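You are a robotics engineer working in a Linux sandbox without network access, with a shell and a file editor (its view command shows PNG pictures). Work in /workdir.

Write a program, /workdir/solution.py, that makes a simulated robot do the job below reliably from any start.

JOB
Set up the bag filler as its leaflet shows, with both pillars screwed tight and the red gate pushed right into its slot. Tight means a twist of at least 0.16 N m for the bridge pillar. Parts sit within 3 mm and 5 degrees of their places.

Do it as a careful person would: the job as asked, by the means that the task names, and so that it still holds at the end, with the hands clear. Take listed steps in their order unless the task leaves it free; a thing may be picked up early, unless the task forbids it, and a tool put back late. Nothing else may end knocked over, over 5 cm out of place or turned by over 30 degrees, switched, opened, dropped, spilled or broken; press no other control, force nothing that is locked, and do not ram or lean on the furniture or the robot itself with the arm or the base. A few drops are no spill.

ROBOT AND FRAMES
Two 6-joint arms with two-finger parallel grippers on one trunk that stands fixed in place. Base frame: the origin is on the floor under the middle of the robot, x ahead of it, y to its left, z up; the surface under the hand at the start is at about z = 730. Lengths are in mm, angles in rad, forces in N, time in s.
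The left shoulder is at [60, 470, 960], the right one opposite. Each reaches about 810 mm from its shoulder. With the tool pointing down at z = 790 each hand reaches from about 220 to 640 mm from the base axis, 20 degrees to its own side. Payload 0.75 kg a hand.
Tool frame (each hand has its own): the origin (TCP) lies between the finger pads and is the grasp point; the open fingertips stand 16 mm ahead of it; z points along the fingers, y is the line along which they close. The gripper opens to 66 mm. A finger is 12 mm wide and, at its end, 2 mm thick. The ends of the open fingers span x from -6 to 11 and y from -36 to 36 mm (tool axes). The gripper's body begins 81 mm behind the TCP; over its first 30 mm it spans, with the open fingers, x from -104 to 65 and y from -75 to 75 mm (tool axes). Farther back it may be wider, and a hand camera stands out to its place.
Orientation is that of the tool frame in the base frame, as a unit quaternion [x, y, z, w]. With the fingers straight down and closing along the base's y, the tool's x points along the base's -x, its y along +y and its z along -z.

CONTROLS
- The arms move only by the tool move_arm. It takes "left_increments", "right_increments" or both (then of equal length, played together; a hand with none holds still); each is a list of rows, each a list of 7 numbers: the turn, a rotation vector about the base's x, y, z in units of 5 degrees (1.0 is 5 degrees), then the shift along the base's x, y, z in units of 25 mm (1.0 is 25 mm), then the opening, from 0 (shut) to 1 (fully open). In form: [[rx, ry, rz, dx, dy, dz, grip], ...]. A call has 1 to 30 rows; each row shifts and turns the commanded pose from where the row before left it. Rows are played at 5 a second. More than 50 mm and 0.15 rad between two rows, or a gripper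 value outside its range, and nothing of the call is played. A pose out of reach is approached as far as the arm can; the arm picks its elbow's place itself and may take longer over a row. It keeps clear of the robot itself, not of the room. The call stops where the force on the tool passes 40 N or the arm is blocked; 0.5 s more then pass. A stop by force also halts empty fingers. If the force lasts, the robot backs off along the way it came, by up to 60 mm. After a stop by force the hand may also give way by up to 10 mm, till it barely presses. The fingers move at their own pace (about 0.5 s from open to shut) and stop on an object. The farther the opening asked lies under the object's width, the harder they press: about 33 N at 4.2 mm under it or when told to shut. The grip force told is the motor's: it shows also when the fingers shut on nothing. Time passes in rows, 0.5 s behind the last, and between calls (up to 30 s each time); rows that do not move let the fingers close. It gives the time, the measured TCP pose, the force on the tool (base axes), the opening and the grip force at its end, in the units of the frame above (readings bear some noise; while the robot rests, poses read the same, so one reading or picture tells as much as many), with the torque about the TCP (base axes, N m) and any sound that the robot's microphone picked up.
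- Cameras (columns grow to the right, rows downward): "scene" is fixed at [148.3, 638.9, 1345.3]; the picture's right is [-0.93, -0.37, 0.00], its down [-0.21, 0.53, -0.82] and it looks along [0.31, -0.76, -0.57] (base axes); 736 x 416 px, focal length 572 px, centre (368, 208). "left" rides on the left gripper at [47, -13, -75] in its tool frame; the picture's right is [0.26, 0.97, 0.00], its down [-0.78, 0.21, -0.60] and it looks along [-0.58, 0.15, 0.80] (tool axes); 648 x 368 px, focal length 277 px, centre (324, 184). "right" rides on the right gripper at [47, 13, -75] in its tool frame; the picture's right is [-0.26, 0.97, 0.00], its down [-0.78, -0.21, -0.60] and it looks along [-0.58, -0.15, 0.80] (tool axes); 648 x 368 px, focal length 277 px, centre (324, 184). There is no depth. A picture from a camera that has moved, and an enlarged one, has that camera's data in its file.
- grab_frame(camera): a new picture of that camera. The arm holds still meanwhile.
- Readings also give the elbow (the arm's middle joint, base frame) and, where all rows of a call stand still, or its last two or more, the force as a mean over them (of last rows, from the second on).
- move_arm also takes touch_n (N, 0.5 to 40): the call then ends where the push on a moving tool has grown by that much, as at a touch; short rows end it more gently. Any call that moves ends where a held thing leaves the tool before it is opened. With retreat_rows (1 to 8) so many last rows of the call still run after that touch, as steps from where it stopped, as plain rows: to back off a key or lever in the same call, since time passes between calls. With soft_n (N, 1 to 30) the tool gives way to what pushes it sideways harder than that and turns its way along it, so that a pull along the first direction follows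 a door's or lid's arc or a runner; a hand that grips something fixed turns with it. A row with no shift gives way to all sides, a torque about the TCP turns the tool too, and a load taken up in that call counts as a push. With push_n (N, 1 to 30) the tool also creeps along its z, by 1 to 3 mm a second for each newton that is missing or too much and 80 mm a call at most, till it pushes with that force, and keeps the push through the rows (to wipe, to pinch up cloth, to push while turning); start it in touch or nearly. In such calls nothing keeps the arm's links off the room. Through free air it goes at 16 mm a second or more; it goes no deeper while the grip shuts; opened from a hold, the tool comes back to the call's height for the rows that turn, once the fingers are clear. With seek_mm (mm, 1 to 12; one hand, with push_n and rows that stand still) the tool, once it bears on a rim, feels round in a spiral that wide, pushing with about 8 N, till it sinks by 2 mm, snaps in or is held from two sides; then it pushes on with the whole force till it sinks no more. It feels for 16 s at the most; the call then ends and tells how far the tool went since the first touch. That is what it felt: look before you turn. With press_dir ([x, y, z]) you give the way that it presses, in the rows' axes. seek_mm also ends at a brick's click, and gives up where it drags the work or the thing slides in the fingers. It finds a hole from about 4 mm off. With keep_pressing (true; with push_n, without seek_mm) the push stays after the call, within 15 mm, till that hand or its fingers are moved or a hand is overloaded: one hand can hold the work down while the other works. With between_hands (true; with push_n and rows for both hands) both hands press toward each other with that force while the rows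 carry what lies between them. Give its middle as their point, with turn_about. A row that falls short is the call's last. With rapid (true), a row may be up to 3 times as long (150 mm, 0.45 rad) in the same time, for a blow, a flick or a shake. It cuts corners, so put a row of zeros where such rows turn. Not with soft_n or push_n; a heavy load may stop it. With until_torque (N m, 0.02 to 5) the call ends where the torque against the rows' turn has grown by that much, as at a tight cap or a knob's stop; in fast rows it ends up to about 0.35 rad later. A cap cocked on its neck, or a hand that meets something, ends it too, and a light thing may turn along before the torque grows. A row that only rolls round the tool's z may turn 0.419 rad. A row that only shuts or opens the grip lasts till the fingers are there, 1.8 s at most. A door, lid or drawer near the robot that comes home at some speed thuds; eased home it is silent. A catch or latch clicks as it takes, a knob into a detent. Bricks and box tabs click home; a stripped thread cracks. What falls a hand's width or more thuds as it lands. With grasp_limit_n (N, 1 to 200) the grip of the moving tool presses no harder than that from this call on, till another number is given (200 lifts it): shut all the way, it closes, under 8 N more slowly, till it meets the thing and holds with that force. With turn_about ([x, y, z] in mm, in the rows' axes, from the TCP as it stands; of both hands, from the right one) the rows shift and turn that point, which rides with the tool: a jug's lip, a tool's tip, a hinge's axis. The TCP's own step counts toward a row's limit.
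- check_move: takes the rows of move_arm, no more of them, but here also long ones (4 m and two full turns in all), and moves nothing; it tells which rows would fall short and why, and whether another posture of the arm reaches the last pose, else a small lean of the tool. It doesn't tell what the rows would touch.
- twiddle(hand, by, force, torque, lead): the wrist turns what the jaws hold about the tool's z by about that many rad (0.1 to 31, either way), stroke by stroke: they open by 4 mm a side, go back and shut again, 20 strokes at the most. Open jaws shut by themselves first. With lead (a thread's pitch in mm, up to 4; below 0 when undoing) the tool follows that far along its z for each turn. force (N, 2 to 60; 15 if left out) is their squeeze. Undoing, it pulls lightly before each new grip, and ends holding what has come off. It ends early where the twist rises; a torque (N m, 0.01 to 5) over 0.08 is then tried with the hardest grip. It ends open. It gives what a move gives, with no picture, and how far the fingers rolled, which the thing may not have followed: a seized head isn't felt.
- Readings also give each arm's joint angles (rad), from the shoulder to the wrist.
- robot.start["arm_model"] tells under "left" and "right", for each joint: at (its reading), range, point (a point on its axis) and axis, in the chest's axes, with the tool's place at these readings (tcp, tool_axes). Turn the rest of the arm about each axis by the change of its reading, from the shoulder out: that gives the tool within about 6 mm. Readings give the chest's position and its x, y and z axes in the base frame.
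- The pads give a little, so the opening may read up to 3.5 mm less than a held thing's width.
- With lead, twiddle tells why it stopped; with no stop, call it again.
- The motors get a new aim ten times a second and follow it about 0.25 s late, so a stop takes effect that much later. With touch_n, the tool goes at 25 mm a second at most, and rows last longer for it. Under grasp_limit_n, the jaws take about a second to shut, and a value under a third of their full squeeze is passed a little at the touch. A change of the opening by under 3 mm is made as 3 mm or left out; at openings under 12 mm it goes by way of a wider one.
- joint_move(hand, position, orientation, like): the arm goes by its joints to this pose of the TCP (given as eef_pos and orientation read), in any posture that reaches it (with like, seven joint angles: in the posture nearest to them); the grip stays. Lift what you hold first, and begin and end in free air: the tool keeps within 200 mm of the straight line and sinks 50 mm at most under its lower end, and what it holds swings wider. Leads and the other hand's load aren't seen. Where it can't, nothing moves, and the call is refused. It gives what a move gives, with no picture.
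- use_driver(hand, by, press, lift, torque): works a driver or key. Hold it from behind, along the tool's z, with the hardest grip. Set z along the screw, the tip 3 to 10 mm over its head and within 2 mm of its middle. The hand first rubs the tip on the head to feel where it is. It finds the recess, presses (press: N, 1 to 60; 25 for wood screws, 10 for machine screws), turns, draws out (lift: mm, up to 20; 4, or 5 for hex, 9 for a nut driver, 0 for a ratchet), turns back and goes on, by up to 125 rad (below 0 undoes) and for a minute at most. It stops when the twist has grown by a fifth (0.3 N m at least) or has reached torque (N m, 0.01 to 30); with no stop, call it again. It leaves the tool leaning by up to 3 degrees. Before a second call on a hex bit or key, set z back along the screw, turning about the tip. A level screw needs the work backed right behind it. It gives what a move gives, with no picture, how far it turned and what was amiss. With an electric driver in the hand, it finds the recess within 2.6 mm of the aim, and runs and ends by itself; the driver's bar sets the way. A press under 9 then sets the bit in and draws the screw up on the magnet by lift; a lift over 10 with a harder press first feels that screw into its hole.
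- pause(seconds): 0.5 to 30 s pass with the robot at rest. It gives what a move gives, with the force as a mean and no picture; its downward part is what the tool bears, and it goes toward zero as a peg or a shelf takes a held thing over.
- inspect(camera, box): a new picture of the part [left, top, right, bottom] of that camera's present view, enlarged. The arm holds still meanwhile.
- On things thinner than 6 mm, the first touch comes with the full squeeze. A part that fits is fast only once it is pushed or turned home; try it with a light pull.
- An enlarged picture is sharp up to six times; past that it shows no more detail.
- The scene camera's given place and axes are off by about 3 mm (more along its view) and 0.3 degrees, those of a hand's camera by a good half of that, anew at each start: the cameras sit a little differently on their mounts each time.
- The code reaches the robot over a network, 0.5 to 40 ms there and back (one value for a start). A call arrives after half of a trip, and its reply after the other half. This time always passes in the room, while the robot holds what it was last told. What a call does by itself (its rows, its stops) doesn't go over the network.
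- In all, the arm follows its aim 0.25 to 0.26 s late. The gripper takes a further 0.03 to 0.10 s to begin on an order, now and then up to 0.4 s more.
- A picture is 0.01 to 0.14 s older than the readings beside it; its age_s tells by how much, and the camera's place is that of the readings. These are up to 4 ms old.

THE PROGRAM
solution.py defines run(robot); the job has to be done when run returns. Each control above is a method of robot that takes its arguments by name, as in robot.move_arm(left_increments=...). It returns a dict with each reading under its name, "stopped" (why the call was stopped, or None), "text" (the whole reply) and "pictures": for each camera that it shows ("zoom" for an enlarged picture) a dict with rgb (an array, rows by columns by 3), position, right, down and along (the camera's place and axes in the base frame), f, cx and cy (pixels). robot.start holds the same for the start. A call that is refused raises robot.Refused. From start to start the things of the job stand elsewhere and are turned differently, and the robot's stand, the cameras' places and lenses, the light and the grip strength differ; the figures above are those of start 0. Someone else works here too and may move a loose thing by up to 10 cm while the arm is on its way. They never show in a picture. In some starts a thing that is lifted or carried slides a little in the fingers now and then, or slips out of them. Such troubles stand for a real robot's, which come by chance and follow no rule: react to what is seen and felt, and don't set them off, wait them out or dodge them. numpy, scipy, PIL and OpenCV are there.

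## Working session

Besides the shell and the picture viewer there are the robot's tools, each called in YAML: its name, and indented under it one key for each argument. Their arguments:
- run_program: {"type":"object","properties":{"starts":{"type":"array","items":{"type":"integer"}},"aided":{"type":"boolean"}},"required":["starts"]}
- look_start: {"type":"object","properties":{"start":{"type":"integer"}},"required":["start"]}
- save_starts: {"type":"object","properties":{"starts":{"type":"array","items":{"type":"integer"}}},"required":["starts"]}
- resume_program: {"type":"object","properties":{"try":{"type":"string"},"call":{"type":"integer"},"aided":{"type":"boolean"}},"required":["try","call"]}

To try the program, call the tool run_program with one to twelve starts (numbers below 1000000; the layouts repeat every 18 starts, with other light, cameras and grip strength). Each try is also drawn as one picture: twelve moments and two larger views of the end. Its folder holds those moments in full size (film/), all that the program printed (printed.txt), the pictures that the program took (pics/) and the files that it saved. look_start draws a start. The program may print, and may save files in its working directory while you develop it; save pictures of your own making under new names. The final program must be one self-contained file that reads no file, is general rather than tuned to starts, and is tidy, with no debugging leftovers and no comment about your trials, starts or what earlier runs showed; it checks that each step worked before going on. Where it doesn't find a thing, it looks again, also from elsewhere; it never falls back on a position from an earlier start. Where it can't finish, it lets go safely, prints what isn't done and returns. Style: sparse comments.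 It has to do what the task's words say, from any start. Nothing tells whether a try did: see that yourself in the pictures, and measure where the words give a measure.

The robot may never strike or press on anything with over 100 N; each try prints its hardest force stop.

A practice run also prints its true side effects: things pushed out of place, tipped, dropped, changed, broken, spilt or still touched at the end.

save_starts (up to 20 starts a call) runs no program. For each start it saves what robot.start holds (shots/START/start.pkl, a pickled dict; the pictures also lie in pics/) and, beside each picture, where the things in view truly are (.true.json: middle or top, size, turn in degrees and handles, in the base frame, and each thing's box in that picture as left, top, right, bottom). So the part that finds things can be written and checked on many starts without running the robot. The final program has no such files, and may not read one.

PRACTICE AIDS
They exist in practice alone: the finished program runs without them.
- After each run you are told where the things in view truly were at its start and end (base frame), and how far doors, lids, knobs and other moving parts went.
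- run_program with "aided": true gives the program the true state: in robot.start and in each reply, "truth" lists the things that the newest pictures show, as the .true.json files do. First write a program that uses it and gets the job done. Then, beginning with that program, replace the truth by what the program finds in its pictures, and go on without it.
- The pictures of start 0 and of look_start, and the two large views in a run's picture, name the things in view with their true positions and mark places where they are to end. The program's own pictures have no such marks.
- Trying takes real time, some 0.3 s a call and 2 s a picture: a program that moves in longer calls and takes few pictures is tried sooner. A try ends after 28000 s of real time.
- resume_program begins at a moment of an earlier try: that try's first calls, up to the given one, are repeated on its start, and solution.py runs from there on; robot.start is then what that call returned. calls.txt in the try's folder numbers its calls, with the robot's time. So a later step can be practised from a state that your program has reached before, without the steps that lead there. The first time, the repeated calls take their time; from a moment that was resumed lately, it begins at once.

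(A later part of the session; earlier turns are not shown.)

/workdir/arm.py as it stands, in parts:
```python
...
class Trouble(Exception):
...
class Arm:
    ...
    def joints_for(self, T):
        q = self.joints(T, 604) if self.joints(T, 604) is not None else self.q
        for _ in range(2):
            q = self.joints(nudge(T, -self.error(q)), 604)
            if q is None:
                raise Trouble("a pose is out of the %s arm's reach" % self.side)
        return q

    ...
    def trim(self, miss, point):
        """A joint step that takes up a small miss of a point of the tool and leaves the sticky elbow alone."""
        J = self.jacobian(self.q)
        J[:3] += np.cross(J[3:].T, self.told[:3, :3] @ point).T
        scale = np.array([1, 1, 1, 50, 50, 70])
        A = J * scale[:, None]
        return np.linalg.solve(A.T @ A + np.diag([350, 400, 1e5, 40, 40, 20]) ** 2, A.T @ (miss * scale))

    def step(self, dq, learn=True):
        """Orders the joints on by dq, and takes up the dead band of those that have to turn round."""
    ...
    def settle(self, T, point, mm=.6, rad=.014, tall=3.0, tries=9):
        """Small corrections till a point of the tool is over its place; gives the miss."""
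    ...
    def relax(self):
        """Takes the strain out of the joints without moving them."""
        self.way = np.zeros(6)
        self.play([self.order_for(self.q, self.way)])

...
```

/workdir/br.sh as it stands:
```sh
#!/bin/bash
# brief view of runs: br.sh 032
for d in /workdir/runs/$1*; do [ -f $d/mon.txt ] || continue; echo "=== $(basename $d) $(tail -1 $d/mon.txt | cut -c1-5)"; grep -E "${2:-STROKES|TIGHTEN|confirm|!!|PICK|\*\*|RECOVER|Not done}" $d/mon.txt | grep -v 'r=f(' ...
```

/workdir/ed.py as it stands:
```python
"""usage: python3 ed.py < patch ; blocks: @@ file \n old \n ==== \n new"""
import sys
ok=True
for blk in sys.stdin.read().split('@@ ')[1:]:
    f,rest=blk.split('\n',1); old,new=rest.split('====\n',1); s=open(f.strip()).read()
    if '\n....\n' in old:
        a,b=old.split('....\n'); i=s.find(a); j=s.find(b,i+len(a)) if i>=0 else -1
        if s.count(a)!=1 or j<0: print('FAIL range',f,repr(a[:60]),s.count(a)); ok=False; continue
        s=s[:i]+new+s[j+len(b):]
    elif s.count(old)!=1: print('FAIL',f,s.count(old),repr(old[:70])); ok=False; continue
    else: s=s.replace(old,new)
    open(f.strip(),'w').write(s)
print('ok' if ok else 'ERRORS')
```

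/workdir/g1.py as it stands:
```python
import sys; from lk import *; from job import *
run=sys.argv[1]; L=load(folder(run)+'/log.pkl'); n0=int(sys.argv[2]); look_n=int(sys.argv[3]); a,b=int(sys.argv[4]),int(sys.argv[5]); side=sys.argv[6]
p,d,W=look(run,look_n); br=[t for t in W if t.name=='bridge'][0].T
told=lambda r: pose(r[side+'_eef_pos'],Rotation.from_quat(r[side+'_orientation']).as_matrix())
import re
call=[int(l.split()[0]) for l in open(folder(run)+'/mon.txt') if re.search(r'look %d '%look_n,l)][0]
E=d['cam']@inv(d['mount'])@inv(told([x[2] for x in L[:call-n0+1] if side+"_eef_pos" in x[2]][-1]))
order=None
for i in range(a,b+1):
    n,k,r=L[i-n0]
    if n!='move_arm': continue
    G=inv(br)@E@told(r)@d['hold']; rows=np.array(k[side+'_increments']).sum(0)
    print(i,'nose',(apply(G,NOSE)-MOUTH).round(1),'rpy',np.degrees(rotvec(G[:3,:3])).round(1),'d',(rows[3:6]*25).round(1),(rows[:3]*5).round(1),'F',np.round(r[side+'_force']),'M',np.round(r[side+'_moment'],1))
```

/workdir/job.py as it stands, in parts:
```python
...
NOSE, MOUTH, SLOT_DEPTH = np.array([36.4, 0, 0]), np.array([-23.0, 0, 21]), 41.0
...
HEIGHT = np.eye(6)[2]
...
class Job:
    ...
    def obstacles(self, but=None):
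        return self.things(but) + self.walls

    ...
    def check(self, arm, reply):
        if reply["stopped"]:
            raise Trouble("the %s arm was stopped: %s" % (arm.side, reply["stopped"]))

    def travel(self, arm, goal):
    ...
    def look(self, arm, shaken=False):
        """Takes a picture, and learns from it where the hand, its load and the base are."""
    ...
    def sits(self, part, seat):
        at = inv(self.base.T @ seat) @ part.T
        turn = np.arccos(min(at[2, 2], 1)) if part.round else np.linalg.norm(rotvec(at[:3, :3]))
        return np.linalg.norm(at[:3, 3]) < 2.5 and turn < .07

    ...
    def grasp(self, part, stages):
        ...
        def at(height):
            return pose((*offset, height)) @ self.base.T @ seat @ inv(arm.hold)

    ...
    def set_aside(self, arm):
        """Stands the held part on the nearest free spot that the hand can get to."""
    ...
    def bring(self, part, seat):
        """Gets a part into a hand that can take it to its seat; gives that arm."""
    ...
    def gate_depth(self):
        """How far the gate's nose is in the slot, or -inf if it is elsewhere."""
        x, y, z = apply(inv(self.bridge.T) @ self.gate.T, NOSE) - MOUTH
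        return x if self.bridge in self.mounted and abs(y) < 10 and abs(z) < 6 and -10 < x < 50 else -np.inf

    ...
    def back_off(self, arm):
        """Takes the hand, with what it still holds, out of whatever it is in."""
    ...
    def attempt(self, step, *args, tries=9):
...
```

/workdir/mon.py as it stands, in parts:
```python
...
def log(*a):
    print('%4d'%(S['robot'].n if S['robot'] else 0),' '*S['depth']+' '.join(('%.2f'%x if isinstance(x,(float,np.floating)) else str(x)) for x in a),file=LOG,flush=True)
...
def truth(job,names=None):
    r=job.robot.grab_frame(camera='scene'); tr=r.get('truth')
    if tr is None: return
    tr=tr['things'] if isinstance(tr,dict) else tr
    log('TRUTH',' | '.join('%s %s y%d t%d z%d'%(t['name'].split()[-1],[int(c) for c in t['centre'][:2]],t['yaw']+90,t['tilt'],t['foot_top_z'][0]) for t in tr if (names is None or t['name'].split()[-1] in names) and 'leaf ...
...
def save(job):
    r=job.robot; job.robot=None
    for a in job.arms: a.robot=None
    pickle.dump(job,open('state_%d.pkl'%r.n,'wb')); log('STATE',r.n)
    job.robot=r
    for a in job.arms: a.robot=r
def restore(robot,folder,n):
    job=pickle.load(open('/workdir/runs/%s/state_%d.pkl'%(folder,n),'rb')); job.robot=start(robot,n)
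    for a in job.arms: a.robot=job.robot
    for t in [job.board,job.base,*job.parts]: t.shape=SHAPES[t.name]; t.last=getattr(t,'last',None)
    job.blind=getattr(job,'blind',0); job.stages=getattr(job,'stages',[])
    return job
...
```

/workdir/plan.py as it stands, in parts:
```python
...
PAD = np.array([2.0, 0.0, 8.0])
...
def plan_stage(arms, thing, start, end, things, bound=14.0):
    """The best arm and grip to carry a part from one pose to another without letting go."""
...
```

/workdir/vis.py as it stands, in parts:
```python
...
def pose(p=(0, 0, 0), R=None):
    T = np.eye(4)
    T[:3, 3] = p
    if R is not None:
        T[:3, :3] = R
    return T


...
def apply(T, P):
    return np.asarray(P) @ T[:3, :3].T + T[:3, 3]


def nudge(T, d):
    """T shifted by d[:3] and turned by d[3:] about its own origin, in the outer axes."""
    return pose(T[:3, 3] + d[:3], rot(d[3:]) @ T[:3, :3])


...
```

View /workdir/tmp/a.png

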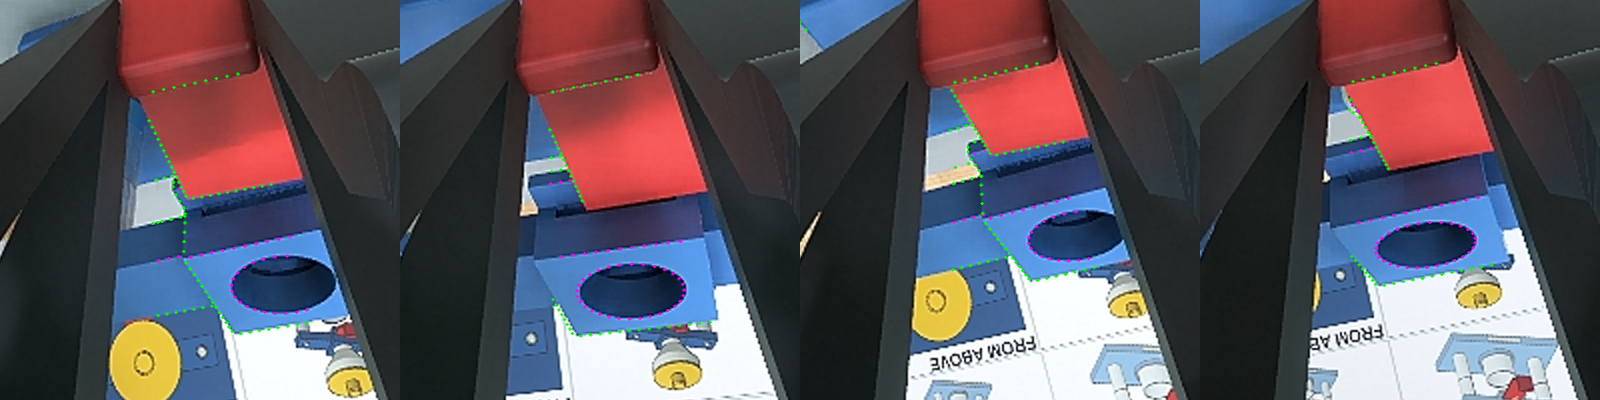

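```bash
cd /workdir && python3 ed.py <<'E'
@@ job.py
    def gate_hand(self, arm, depth, side=0.0, yaw=0.0, dip=0.0, press=0.0, lift=0.0):
....
                raise Trouble("the gate does not go into its slot")
====
    def gate_hand(self, arm, depth):
        """The hand's pose along the gate's way in. The nose lands on the lip, and the corner away from the arm
        goes in first and is led against its wall, which brings the other corner in line."""
        lift = np.interp(depth, (-26, -6, -3.5), (24, 3.5, 0))
        side = np.interp(depth, (1, 5.5, 9, 20), (4.5, -3.3, -3.3, 0)) * arm.sign
        yaw = np.interp(depth, (5, 10, 18), (.12, .06, 0)) * arm.sign
        dip = np.interp(depth, (-4, 16), (.12, 0))
        # The gate pivots in the fingers, so a further turn of the hand only keeps the nose down.
        press = np.interp(depth, (-4, 2), (0, .06))
        gate = self.bridge.T @ pose(MOUTH + [depth, side, lift], rot(EZ * yaw) @ rot(EY * dip) @ rot(EX * yaw / 8)) @ pose(-NOSE)
        return gate @ inv(arm.hold) @ pose(PAD, rot(arm.hold[:3, 1] * press)) @ pose(-PAD)

    def enter_slot(self, arm):
        self.travel(arm, self.gate_hand(arm, -26))
        self.look(arm)
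        self.check(arm, arm.go(self.gate_hand(arm, ENTRY[0]), 5))
        self.look(arm)
        arm.settle(self.gate_hand(arm, ENTRY[0]), apply(arm.hold, NOSE), 2, .012, 4)
        for a, b in zip(ENTRY, ENTRY[1:]):
            A, B = self.gate_hand(arm, a), self.gate_hand(arm, b)
            miss = arm.miss(A, PAD) * [a < -4, a < 1, 1, a < -4, a < -4, a < -4]
            dq = arm.joints_for(nudge(B, .6 * miss)) - arm.joints_for(A)
            # Shoulder and elbow jerk when they turn round.
            dq[1:3] = max(dq[1], 0), min(dq[2], 0)
            self.check(arm, arm.step(dq, learn=False))

    def push_gate(self, arm):
        """Pushes the gate home, easing off whenever it binds."""
        for _ in range(4):
            short = self.advance(arm, lambda s: self.gate_hand(arm, SLOT_DEPTH - s), -2, 14, PAD, HEIGHT, 6.5)
            if short < .5 or short > SLOT_DEPTH - 5:
                break
            arm.relax()
        if short > 20:
            raise Trouble("the gate does not go into its slot")

    def slide_gate(self):
        seat = self.mounted[self.bridge] @ pose(MOUTH - NOSE + EX * SLOT_DEPTH)
        if not self.sits(self.gate, seat):
            if self.gate_depth() > 8 and not self.busy.held:
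                stage = plan_stage(self.arms, self.gate, self.gate.T, self.base.T @ seat, self.obstacles(self.gate), 24)
                if not stage:
                    raise Trouble("no arm reaches the gate")
                self.grasp(self.gate, [stage])
            else:
                self.enter_slot(self.bring(self.gate, seat))
            arm = self.busy
            self.push_gate(arm)
@@ job.py
# The gate's way in: depth, side, yaw, dip, and a further turn of the hand that keeps the nose down on the lip.
....
         (12.5, -2, .04, .02, .06), (15, -1.2, .02, .01, .06), (18, -.5, 0, 0, .06)]
====
ENTRY = (-17, -13.5, -10.5, -8, -6, -4.5, -3, -1.5, 0, 1.5, 3, 4.2, 5.5, 7.5, 10, 12.5, 15, 17.5, 20)
@@ job.py
    def advance(self, arm, at, end, free_till, point, steer=np.ones(6), patience=4.2, step=2.5):
====
    def advance(self, arm, at, end, free_till, point, steer=np.ones(6), patience=4.2, step=2.5, most=np.inf):
@@ job.py
            dq = arm.joints_for(at(reached - step)) - arm.joints_for(at(reached))
            if reached > free_till:
                dq += .5 * arm.trim(arm.miss(at(reached), point) * steer, point)
====
            s = min(reached, most)
            dq = arm.joints_for(at(s - step)) - arm.joints_for(at(s))
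            if reached > free_till:
                dq += .5 * arm.trim(arm.miss(at(s), point) * steer, point)
@@ job.py
            short = self.advance(arm, lambda s: self.gate_hand(arm, SLOT_DEPTH - s), -2, 14, PAD, HEIGHT, 6.5)
====
            short = self.advance(arm, lambda s: self.gate_hand(arm, SLOT_DEPTH - s), -2, 14, PAD, HEIGHT, 6.5, most=SLOT_DEPTH - ENTRY[-1])
E
cat > solution.py <<'E'
import sys; sys.path.insert(0,'/workdir')
from mon import *
def run(robot):
    job=restore(robot,'032_start1',600)
    try:
        seat = job.mounted[job.bridge] @ pose(MOUTH - NOSE + EX * SLOT_DEPTH)
        arm=job.bring(job.gate,seat); save(job)
        gh=job.gate_hand
        for side,roll,dip,yaw,x in ((0,0,0,0,0),(2,0,0,0,0),(-2,0,0,0,0),(0,1,0,0,0),(0,-1,0,0,0),(0,0,2,1,0),(0,0,-2,-1,0),(0,0,0,0,2),(0,0,0,0,-2),(0,0,0,0,0)):
            E=pose(NOSE+EY*side*arm.sign+EX*x,rot(np.radians([roll*arm.sign,dip,yaw*arm.sign])))@pose(-NOSE)
            job.gate_hand=lambda arm,*a,**k: gh(arm,*a,**k)@arm.hold@E@inv(arm.hold)
            try:
                job.enter_slot(arm)
                job.push_gate(arm)
                job.look(arm)
                log('RESULT',side,roll,dip,yaw,x,'depth',job.gate_depth(),'pitch',np.degrees(np.arctan2(inv(arm.hold)[0,2],-inv(arm.hold)[2,2])))
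            except Trouble as e: log('RESULT',side,roll,dip,yaw,x,e)
            job.back_off(arm); job.look(arm)
            del job.gate_hand
            if np.arctan2(inv(arm.hold)[0,2],-inv(arm.hold)[2,2])<.1:
                job.set_aside(arm); arm=job.bring(job.gate,seat)
        job.attempt(job.slide_gate)
    except: log(traceback.format_exc())
    truth(job)
E
python3 -c "import mon" && rm mon.txt
```

```text
ok
```

resume_program:
  try: "032_start1"
  call: 600
  aided: true

```text
start 1: the program ran to its end; ended at 1369 s after 661 calls; force stops 0; side effects: none; picture: runs/036_start1/film.png
truly, at the start (base frame, mm): catch cup middle [401.0, 70.0, 758.0], turned -46.0 degrees; hopper bridge middle [362.0, -74.0, 759.0], turned -4.0 degrees; slide gate middle [406.0, 178.0, 763.0], turned -90.0 degrees; button hopper middle [540.0, -240.0, 782.0], turned -90.0 degrees; hopper cover middle [358.0, -227.0, 754.0], turned 60.0 degrees; bridge pillar middle [550.0, 165.0, 788.0], turned -90.0 degrees; bridge pillar middle [550.0, 105.0, 788.0], turned -90.0 degrees; filler board middle [450.0, -50.0, 744.0], turned -90.0 degrees; filler base middle [510.0, -50.0, 753.0], turned -90.0 degrees
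truly, at the end (base frame, mm): catch cup middle [545.0, -48.0, 774.0], turned -76.0 degrees; hopper bridge middle [541.0, -48.0, 840.0], turned -86.0 degrees; slide gate middle [527.0, -49.0, 854.0], turned -87.0 degrees; button hopper middle [544.0, -238.0, 782.0], turned -90.0 degrees; hopper cover middle [362.0, -224.0, 754.0], turned 60.0 degrees; bridge pillar middle [550.0, -116.0, 805.0], turned -127.0 degrees; bridge pillar middle [541.0, 20.0, 805.0], turned -109.0 degrees; filler base middle [546.0, -48.0, 753.0], turned -86.0 degrees; filler board middle [454.0, -47.0, 744.0], turned -90.0 degrees; bag filler leaflet middle [770.0, -55.0, 863.0], turned -87.0 degrees
```

```bash
cd /workdir && ./br.sh 036 "RESULT|!!|PICK|RECOVER|confirm|\*\*|Error|File|to -2 " 130 | tail -60
```

```text
=== 036_start1 1261 
 600 PICK gate 2 left t0 w24 az0>0 to [344. 40. 739.] cost 0.9
 630 PICK gate 1 right t12 w24 az0>0 to [501. -49. 842.] cost 2.2
 674 advance 4 to -2 reached 22.87 off [ 0.5 18. -0.76 0.43 2.45 -0.98] F [-17.1 -13.9 1.2]
 679 advance 4 to -2 reached 22.54 off [ 0.61 18.48 -0.69 -0.31 3.23 -0.93] F [-15.8 -15.9 1.8]
 684 advance 4 to -2 reached 22.66 off [ 0.76 19.11 -0.29 -0.92 4.23 -1. ] F [-16.6 -15.5 3.1]
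 689 advance 4 to -2 reached 22.64 off [ 0.91 19.28 -2.31 -1.39 5.25 -1.26] F [-17.5 -16.9 1.6]
 690 RESULT 0 0 0 0 0 the gate does not go into its slot
 720 advance 4 to -2 reached 22.05 off [ 1.49 28.02 -0.02 1.79 1. -0.69] F [-14.2 -11.2 0.3]
 725 advance 4 to -2 reached 22.59 off [ 1.66 29.54 -0.96 1.15 1.64 -1.12] F [-14.3 -15. 1.2]
 730 advance 4 to -2 reached 22.71 off [ 1.78 30.53 -1.75 0.93 2.2 -1.33] F [-15.2 -16.3 0.9]
 735 advance 4 to -2 reached 22.97 off [ 1.93 31.36 -2.15 0.31 2.97 -1.31] F [-13.5 -14.9 -0.1]
 736 RESULT 2 0 0 0 0 the gate does not go into its slot
 764 advance 2 to -2 reached -3.50 off [ 3.73 35.85 3.04 6.15 -4.18 -0.31] F [-12.4 -13.9 -0.6]
 765 RESULT -2 0 0 0 0 depth -inf pitch 25.60
 795 advance 3 to -2 reached -3.28 off [ 0.5 37.74 7.81 7.2 -3.23 -1.56] F [-11.5 -13.1 3.2]
 796 RESULT 0 1 0 0 0 depth -inf pitch 39.83
 822 advance 0 to -2 reached -3.98 off [ 0.45 36.82 5.57 5.9 -3.63 -0.44] F [-1.4 -3.2 2.9]
 823 RESULT 0 -1 0 0 0 depth -inf pitch 40.17
 855 advance 6 to -2 reached -3.47 off [ 0.62 51.28 7.97 7.75 -3.3 1.72] F [-11.1 -11.6 2.3]
 856 RESULT 0 0 2 1 0 depth -inf pitch 40.39
 887 advance 4 to -2 reached -1.32 off [ 0.1 47.65 3.84 7.06 -3.06 0.82] F [-10.2 -11.1 1.6]
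 888 RESULT 0 0 -2 -1 0 depth -inf pitch 40.14
 919 advance 4 to -2 reached -1.56 off [-0.11 48.09 3.95 7.75 -3.06 0.91] F [-10.3 -11.3 2.1]
 920 RESULT 0 0 0 0 2 depth -inf pitch 40.33
 947 advance 0 to -2 reached -6.28 off [-0.37 37.03 7.06 7.16 -3.51 -0.76] F [-4.5 -4.4 3.8]
 948 RESULT 0 0 0 0 -2 depth -inf pitch 40.35
 975 advance 0 to -2 reached -3.12 off [-0.5 40.9 6.76 7.46 -3.96 0.09] F [-5.3 -5.7 2.4]
 976 RESULT 0 0 0 0 0 depth -inf pitch 40.33
1006 advance 1 to -2 reached -4.08 off [-0.6 49.51 8.04 9.32 -5.05 0.88] F [-3.7 -6.2 1. ]
1010 !! confirm Trouble the gate is not seen at its place
1010 RECOVER False
1029 PICK gate 2 left t6 w24 az-150>0 to [382. 39. 739.] cost 3.1
1070 PICK gate 1 right t18 w24 az-1>0 to [501. -40. 842.] cost 2.6
1115 advance 4 to -2 reached 11.86 off [-0.03 35.54 2. 3.54 0.05 -0.31] F [-15.3 -13.6 1.5]
1120 advance 4 to -2 reached 12.41 off [ 0.16 36.02 2.34 2.82 1.31 0.26] F [-12.2 -12.6 1.5]
1125 advance 4 to -2 reached 12.33 off [ 0.32 36.97 2.61 2.2 2.44 0.26] F [-3.6 -2.8 2.1]
1130 advance 4 to -2 reached 12.28 off [ 0.44 37.36 2.42 1.64 3.25 0.65] F [-14.5 -14.8 1.7]
1135 !! confirm Trouble the gate is not seen at its place
1135 RECOVER False
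1147 PICK gate 1 left t36 w24 az-15>-8 to [514. -25. 842.] cost 3.4
1157 !! watch Trouble the gate is no longer where it was
1157 RECOVER True
1168 PICK gate 1 left t36 w24 az-17>-8 to [514. -25. 842.] cost 3.4
1205 advance 3 to -2 reached -2.37 off [ -5.03 -31.76 4.3 -7.53 -2.03 4.32] F [-10.3 14.5 -0.8]
1209 !! confirm Trouble the gate does not sit at its place
1209 RECOVER False
1212 PICK gate 1 right t24 w24 az3>3 to [534. -49. 842.] cost 1.6
1239 advance 13 to -2 reached 1.28 off [-0.22 1.03 1.02 -3.95 -1.29 0.88] F [-17.6 -15.8 4.4]
1244 advance 4 to -2 reached 0.80 off [-0.14 1.69 1.69 -4.69 -0.42 0.62] F [-17.4 -17.4 5.4]
1249 advance 4 to -2 reached 0.72 off [ 0.08 1.77 1.97 -5.33 1.05 -0.36] F [-17.5 -16.5 2.7]
1254 advance 4 to -2 reached 0.51 off [ 0.14 2.04 2.12 -5.53 1.6 -0.81] F [-19.3 -18.6 3.3]
1259 confirm gate [-0.46 0.72 0.17 -0.07 -0.07 -0.63] gate 0.71/60 gate 0.62/48 gate 0.65/51
```

```bash
cd /workdir && grep -E "look 1[3-5] |settle" runs/036_start1/mon.txt | sed 's/  */ /g; s/ surp.*hold/ hold/' | cut -c1-120 | sed -n 5,12p; python3 g1.py 036 600 14 647 675 right | cut -c1-130
```

```text
 643 settle 4 [-0.17 -0.2 1.21 -0.15 0.02 0.19]
 649 look 13 r [407. -43.5 898.3] hold [-0.12 -0.06 0.06 0.14 0.08 0.69]
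 651 look 14 r [410. -43.8 888.7] hold [-0.13 -0.08 0.13 0.01 -0.01 0.72]
 652 settle 1 [ 0.95 -0.84 1.82 0.13 -0.14 -0.18]
 693 look 15 r [443.7 -35.7 891.1] hold [ 2.44 -0.1 -0.42 0.14 -1.51 1. ]
 698 settle 0 [ 1.45 0.53 1.31 0.15 -0.4 -0.25]
 744 settle 0 [ 1.3 1.18 1.16 -0.13 -0.26 -0.1 ]
 774 settle 1 [ 1.01 0. 2.15 0.05 -0.27 0.03]
647 nose [-40.1  13.8   3.5] rpy [-0.7  4.9 -6.1] d [ 75.8 -65.9  76.5] [ 0.1  4.6 -4.6] F [ 2.  2. -4.] M [ 0.1 -0.1 -0. ]
648 nose [-23.1  -3.2  25.7] rpy [ 0.3  6.2 -6.9] d [ 16.5 -20.9  21.3] [ 0.4  1.5 -0.8] F [ 7. 10. -3.] M [ 0.1 -0.2  0. ]
650 nose [-20.   -3.9  15.3] rpy [-0.6  6.9 -6.5] d [  7.2  -1.6 -26.2] [-1.7  1.4  0.1] F [-7. -7. -0.] M [-0.1  0.   0. ]
652 nose [-17.8  -3.7  13.1] rpy [-0.6  7.  -6.6] d [ 2.5 -0.3 -0.4] [ 0.1 -0.  -0.2] F [ -8. -10.  -1.] M [ 0.1 -0.2  0. ]
653 nose [-12.9  -5.8  11.8] rpy [-0.3  7.  -7.2] d [ 4.5 -0.1 -2.5] [ 0.2 -0.2 -0. ] F [-6. -8.  0.] M [-0.2  0.1  0. ]
654 nose [-9.7 -3.7  7.7] rpy [-0.2  6.9 -6.7] d [ 3.3  0.2 -3.3] [-0.1 -0.2  0.2] F [ -8. -10.  -1.] M [ 0.2 -0.   0. ]
655 nose [-8.8 -4.4  5.8] rpy [-0.3  6.9 -6.7] d [ 2.4 -0.5 -2. ] [-0.1 -0.  -0.1] F [-6. -9.  0.] M [-0.   0.1 -0. ]
656 nose [-4.4 -5.7  4.6] rpy [-0.3  6.9 -6.8] d [ 3.  -0.2 -1.8] [-0. -0. -0.] F [-8. -9. -0.] M [ 0.1  0.  -0. ]
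657 nose [-2.1 -3.2  2. ] rpy [-0.2  6.8 -6.8] d [ 1.8  1.3 -2.2] [ 0.2 -0.2  0. ] F [ -8. -10.  -1.] M [ 0.2 -0.1  0. ]
658 nose [-2.2 -3.8  0.4] rpy [-0.4  7.4 -6.6] d [-1.4 -1.3 -2.9] [-0.2  0.9 -0. ] F [-9. -9.  1.] M [ 0.2 -0.3  0. ]
659 nose [-2.  -3.6  0.4] rpy [-0.1  7.9 -6.7] d [1.4 0.7 1.2] [0.2 0.5 0.2] F [ -9. -10.   0.] M [ 0.1 -0.3 -0. ]
660 nose [-1.5 -3.3 -0. ] rpy [ 0.2  8.2 -6.9] d [ 0.8 -0.2 -1.4] [ 0.2  0.5 -0. ] F [ -8. -10.   1.] M [ 0.1 -0.3 -0.1]
661 nose [-1.4 -3.1 -0.7] rpy [ 0.3  8.6 -7. ] d [ 0.9  0.5 -1.7] [ 0.2  0.5 -0. ] F [-10. -10.   2.] M [ 0.1 -0.4 -0.1]
662 nose [-0.4 -1.5 -2.9] rpy [ 0.3  8.4 -7.3] d [-0.9  3.8 -2. ] [-0.3 -0.2 -0.4] F [-7. -8.  4.] M [-0.1 -0.  -0.1]
663 nose [-0.8 -1.5 -3.8] rpy [ 0.1  8.3 -7.7] d [ 1.   2.  -0.8] [-0.1 -0.4 -0.2] F [-10. -11.   3.] M [-0.  -0.1 -0.1]
664 nose [-0.7  0.9 -6.5] rpy [ 0.2  8.1 -8.3] d [ 2.1  3.  -0.5] [ 0.3 -0.8  0.3] F [-12. -14.   3.] M [-0.  -0.1 -0.3]
665 nose [ 7.5  0.  -5.9] rpy [ 0.4  7.1 -7.9] d [5.2 1.  0.3] [ 0.6 -1.2  1.1] F [-13. -16.   2.] M [ 0.  -0.1 -0.4]
666 nose [10.1  3.  -6.4] rpy [ 0.9  6.7 -7.5] d [ 8.8 -0.2  0.6] [ 0.8 -1.6  1.2] F [-12. -12.   5.] M [-0.3  0.4 -0.6]
667 nose [13.   7.4 -7.4] rpy [ 1.5  5.8 -6.1] d [5.3 1.5 0.6] [ 0.5 -1.4  0.9] F [-9. -8.  4.] M [-0.3  0.6 -0.6]
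668 nose [16.4 12.5 -6. ] rpy [ 1.9  4.6 -4.9] d [5.3 1.3 0.7] [ 0.5 -1.4  0.9] F [-15. -12.   2.] M [-0.2  0.5 -0.5]
669 nose [18.1 15.7 -5.3] rpy [ 1.9  4.1 -3.3] d [ 4.2 -0.3  0.4] [ 0.3 -0.7  1. ] F [-17. -16.   2.] M [-0.3  0.5 -0.5]
670 nose [17.6 16.7 -5.9] rpy [ 1.7  4.8 -1.9] d [-3.9 -3.7 -0.2] [-0.6  1.8  0. ] F [-15. -12.  -2.] M [ 0.2  0.  -0.2]
671 nose [17.7 16.9 -6.1] rpy [ 1.2  5.2 -1.4] d [ 1.2 -1.7 -1.7] [-0.5  0.4  0. ] F [-16. -14.   1.] M [ 0.1  0.  -0.2]
672 nose [17.8 17.  -6.3] rpy [ 1.2  5.5 -1.2] d [ 0.4 -2.5 -1.9] [-0.7  0.6  0. ] F [-11.  -8.   2.] M [ 0.1 -0.  -0.2]
673 nose [17.6 16.7 -6.5] rpy [ 0.8  5.7 -0.9] d [ 2.1 -0.6  0.2] [-0.1  0.1  0. ] F [-15. -13.   0.] M [ 0.2 -0.1 -0.1]
674 nose [17.7 16.8 -6.5] rpy [ 0.5  5.9 -0.8] d [ 1.5 -1.3  0.1] [-0.3  0.2  0. ] F [-17. -14.   1.] M [ 0.1 -0.1 -0.2]
675 nose [17.6 17.  -6.6] rpy [ 0.5  6.1 -0.7] d [-16.8  11.5   5.4] [0.5 0.5 0.6] F [5. 6. 3.] M [-0.3 -0.1 -0. ]
```

```bash
cd /workdir && python3 ed.py <<'E'
@@ job.py
    def gate_hand(self, arm, depth):
....
            raise Trouble("the gate does not go into its slot")
====
    def gate_hand(self, arm, depth, lift=0.0):
        """The hand's pose along the gate's way in. The nose rests on the lip, and the corner away from the arm
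        goes in first and is led against its wall, which brings the other corner in line."""
        side = np.interp(depth, (1, 5.5, 10, 20), (4.3, -2.8, -2.8, 0)) * arm.sign
        yaw = np.interp(depth, (5, 11, 20), (.12, .055, 0)) * arm.sign
        dip = np.interp(depth, (ENTRY[0], 1, 17), (DIP, .07, 0))
        gate = self.bridge.T @ pose(MOUTH + [depth, side, lift], rot(EZ * yaw) @ rot(EY * dip) @ rot(EX * yaw / 8)) @ pose(-NOSE)
        # The hand keeps its pitch; the gate pivots in the fingers, which holds the nose down.
        return gate @ inv(arm.hold) @ pose(PAD, rot(arm.hold[:3, 1] * (DIP - dip))) @ pose(-PAD)

    def enter_slot(self, arm):
        def above(lift):
            return self.gate_hand(arm, ENTRY[0], lift)

        self.travel(arm, self.gate_hand(arm, -20, 26))
        self.look(arm)
        self.check(arm, arm.go(above(13), 5))
        self.look(arm)
        arm.settle(above(13), apply(arm.hold, NOSE), 1, .012, 5)
        self.advance(arm, above, 1, 0, apply(arm.hold, NOSE), step=2)
        for a, b in zip(ENTRY, ENTRY[1:]):
            A, B = self.gate_hand(arm, a), self.gate_hand(arm, b)
            miss = arm.miss(A, PAD)
            if miss[:3] @ self.bridge.T[:3, 0] > 6:
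                raise Trouble("the gate does not go into its slot")
            dq = arm.joints_for(B) - arm.joints_for(A) + .6 * arm.trim(miss * [0, a < 1, 1, 0, 0, 0], PAD)
            self.check(arm, arm.step(dq, learn=False))

    def push_gate(self, arm):
        """Pushes the gate home, easing off whenever it binds."""
        def at(short):
            return self.gate_hand(arm, SLOT_DEPTH - short)

        for _ in range(4):
            self.advance(arm, at, -1.5, 14, PAD, HEIGHT, 6.5, most=SLOT_DEPTH - ENTRY[-1])
            arm.relax()
            self.look(arm, shaken=True)
            short = arm.miss(at(0), PAD)[:3] @ self.bridge.T[:3, 0]
            if short < 1.2 or short > SLOT_DEPTH - 5:
                break
        if short > 20 or np.abs(arm.miss(at(short), PAD)[:3]).max() > 6:
            raise Trouble("the gate does not go into its slot")
@@ job.py
ENTRY = (-17, -13.5, -10.5, -8, -6, -4.5, -3, -1.5, 0, 1.5, 3, 4.2, 5.5, 7.5, 10, 12.5, 15, 17.5, 20)
====
ENTRY, DIP = (-5.7, -4.7, -3.2, -1.6, 0, 1.5, 3, 4.2, 5.5, 7.5, 10, 12.5, 15, 17.5, 20), .12
@@ job.py
        dip = np.interp(depth, (ENTRY[0], 1, 17), (DIP, .07, 0))
====
        dip = np.interp(depth, (ENTRY[0], ENTRY[1], 1, 17), (DIP, .1, .065, 0))
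@@ job.py
                fits.append((count * (2 - 1 / max(share, .1)) - doubt, part.T))
====
                fits.append((count * (2 - 1 / max(share, .1)) * (count > 27) - doubt, part.T))
E
sed -i 's/for side,roll,dip,yaw,x in .*/for side,roll,dip,yaw,x in ((0,0,0,0,0),(2,0,0,0,0),(-2,0,0,0,0),(0,1,0,0,0),(0,-1,0,0,0),(0,0,2,1,0),(0,0,-2,-1,0),(0,0,0,0,1.5),(0,0,0,0,-1.5),(0,0,0,0,0)):/; s/-inv(arm.hold)\[2,2\])<.1:/-inv(arm.hold)[2,2])<.05:/' solution.py
python3 -c "import mon" && rm mon.txt
```

```text
ok
```

resume_program:
  try: "032_start1"
  call: 600
  aided: true

```text
start 1: the program ran to its end; ended at 1230 s after 616 calls; force stops 0; side effects: none; picture: runs/037_start1/film.png
truly, at the start (base frame, mm): catch cup middle [401.0, 70.0, 758.0], turned -46.0 degrees; hopper bridge middle [362.0, -74.0, 759.0], turned -4.0 degrees; slide gate middle [406.0, 178.0, 763.0], turned -90.0 degrees; button hopper middle [540.0, -240.0, 782.0], turned -90.0 degrees; hopper cover middle [358.0, -227.0, 754.0], turned 60.0 degrees; bridge pillar middle [550.0, 165.0, 788.0], turned -90.0 degrees; bridge pillar middle [550.0, 105.0, 788.0], turned -90.0 degrees; filler board middle [450.0, -50.0, 744.0], turned -90.0 degrees; filler base middle [510.0, -50.0, 753.0], turned -90.0 degrees
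truly, at the end (base frame, mm): catch cup middle [512.0, -49.0, 774.0], turned -80.0 degrees; hopper bridge middle [507.0, -49.0, 840.0], turned -90.0 degrees; slide gate middle [493.0, -48.0, 854.0], turned -90.0 degrees; button hopper middle [542.0, -239.0, 782.0], turned -90.0 degrees; hopper cover middle [360.0, -226.0, 754.0], turned 60.0 degrees; bridge pillar middle [512.0, -117.0, 805.0], turned -131.0 degrees; bridge pillar middle [513.0, 19.0, 805.0], turned -113.0 degrees; filler base middle [512.0, -49.0, 753.0], turned -90.0 degrees; filler board middle [452.0, -49.0, 744.0], turned -90.0 degrees; bag filler leaflet middle [770.0, -55.0, 863.0], turned -87.0 degrees
```

```bash
cd /workdir && ./br.sh 037 "RESULT|!!|PICK|RECOVER|confirm|\*\*|Error|File|to -1.50 " 130 | tail -60
```

```text
=== 037_start1 1216 
 600 PICK gate 2 left t0 w24 az0>0 to [344. 40. 739.] cost 0.9
 631 PICK gate 1 right t12 w24 az0>0 to [501. -49. 842.] cost 2.2
 671 !! enter_slot Trouble the gate does not go into its slot
 671 RESULT 0 0 0 0 0 the gate does not go into its slot
 703 !! enter_slot Trouble the gate does not go into its slot
 703 RESULT 2 0 0 0 0 the gate does not go into its slot
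 728 !! enter_slot Trouble the gate does not go into its slot
 728 RESULT -2 0 0 0 0 the gate does not go into its slot
 752 !! enter_slot Trouble the gate does not go into its slot
 752 RESULT 0 1 0 0 0 the gate does not go into its slot
 779 !! enter_slot Trouble the gate does not go into its slot
 779 RESULT 0 -1 0 0 0 the gate does not go into its slot
 806 !! enter_slot Trouble the gate does not go into its slot
 806 RESULT 0 0 2 1 0 the gate does not go into its slot
 838 advance 4 to -1.50 reached 27.70 off [-0.11 6.03 3.9 1.75 2.65 1.67] F [-13.6 -11.3 4.9]
 843 advance 3 to -1.50 reached 29.49 off [-0.41 8.4 1.53 1.85 2.02 1.61] F [-13.1 -11.8 4.1]
 849 advance 4 to -1.50 reached 30.71 off [-0.87 12.95 -1.09 1.42 0.08 1.34] F [-14.9 -12.9 3.5]
 855 advance 4 to -1.50 reached 32.03 off [-1.67 17.87 -0.55 1.1 -4.11 1.39] F [-13.9 -12.6 1. ]
 857 RESULT 0 0 -2 -1 0 the gate does not go into its slot
 882 !! enter_slot Trouble the gate does not go into its slot
 882 RESULT 0 0 0 0 1.50 the gate does not go into its slot
 920 advance 5 to -1.50 reached 26.47 off [-0.28 -0.93 0.61 0.29 1.06 2.7 ] F [-17.6 -14.1 4.9]
 926 advance 4 to -1.50 reached 26.74 off [-0.23 1.34 1.07 -0.05 1.63 2.65] F [-15.6 -13.7 3.2]
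 932 advance 4 to -1.50 reached 26.25 off [-0.04 6.11 1.91 -0.53 2.29 2.34] F [-16.2 -14.6 3. ]
 938 advance 4 to -1.50 reached 26.06 off [ 0.04 8.51 2.2 -0.75 2.62 1.85] F [-15.7 -15.1 4.2]
 940 RESULT 0 0 0 0 -1.50 the gate does not go into its slot
 973 advance 5 to -1.50 reached 27.13 off [-0.19 0.6 1.85 -0.43 2.42 3.44] F [-15.4 -12.2 3.7]
 979 advance 4 to -1.50 reached 27.21 off [-0.13 2.29 2.56 -0.66 2.88 3.3 ] F [-13.7 -13. 3.8]
 985 advance 4 to -1.50 reached 27.04 off [ 0.01 5.02 2.74 -1.25 3.57 3.28] F [-15.7 -14.6 4.4]
 991 advance 4 to -1.50 reached 26.51 off [ 0.19 8.37 2.85 -1.73 4.13 2.69] F [-15.7 -15.1 5.1]
 993 RESULT 0 0 0 0 0 the gate does not go into its slot
1023 advance 4 to -1.50 reached 27.68 off [-0.31 1.85 1.72 0.05 2.19 4.62] F [-13.6 -9. 0.7]
1029 advance 4 to -1.50 reached 27.27 off [-0.11 4.14 2.8 -0.81 3.12 4.6 ] F [-13.2 -12.3 3.3]
1035 advance 4 to -1.50 reached 27.00 off [ 0.07 6.62 3.42 -1.38 3.92 4.16] F [-14.6 -13.6 5. ]
1041 advance 4 to -1.50 reached 26.48 off [ 0.25 8.95 4.09 -2.13 4.62 3.48] F [-14.5 -14. 5.7]
1043 !! slide_gate Trouble the gate does not go into its slot
1043 RECOVER False
1074 advance 4 to -1.50 reached 28.11 off [-0.36 2.27 1.68 -0.04 2.31 2.67] F [-15.3 -11.8 2.1]
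1081 advance 5 to -1.50 reached 26.77 off [ 0.02 6.4 2.69 -0.83 3.37 2.31] F [-15.5 -13. 2.6]
1087 advance 4 to -1.50 reached 27.06 off [ 0.09 9.45 3.31 -1.2 3.83 2.78] F [-15.5 -14. 2.7]
1094 advance 5 to -1.50 reached 24.45 off [ 0.78 19.42 5.9 -3.3 5.84 1.46] F [-14.9 -12.7 0.8]
1096 !! slide_gate Trouble the gate does not go into its slot
1096 RECOVER False
1123 !! enter_slot Trouble the gate does not go into its slot
1123 RECOVER True
1153 !! watch Trouble the gate has moved
1153 RECOVER False
1156 PICK gate 1 right t18 w24 az-1>0 to [502. -48. 842.] cost 2.8
1208 advance 15 to -1.50 reached -1.69 off [ 0.31 -0.08 0.22 -0.55 2.2 -0.21] F [-13.9 -12.4 3.1]
1214 confirm gate [-0.41 0.54 0.12 -0.06 -0.12 -0.05] gate 0.89/68 gate 0.64/50 gate 0.66/50
```

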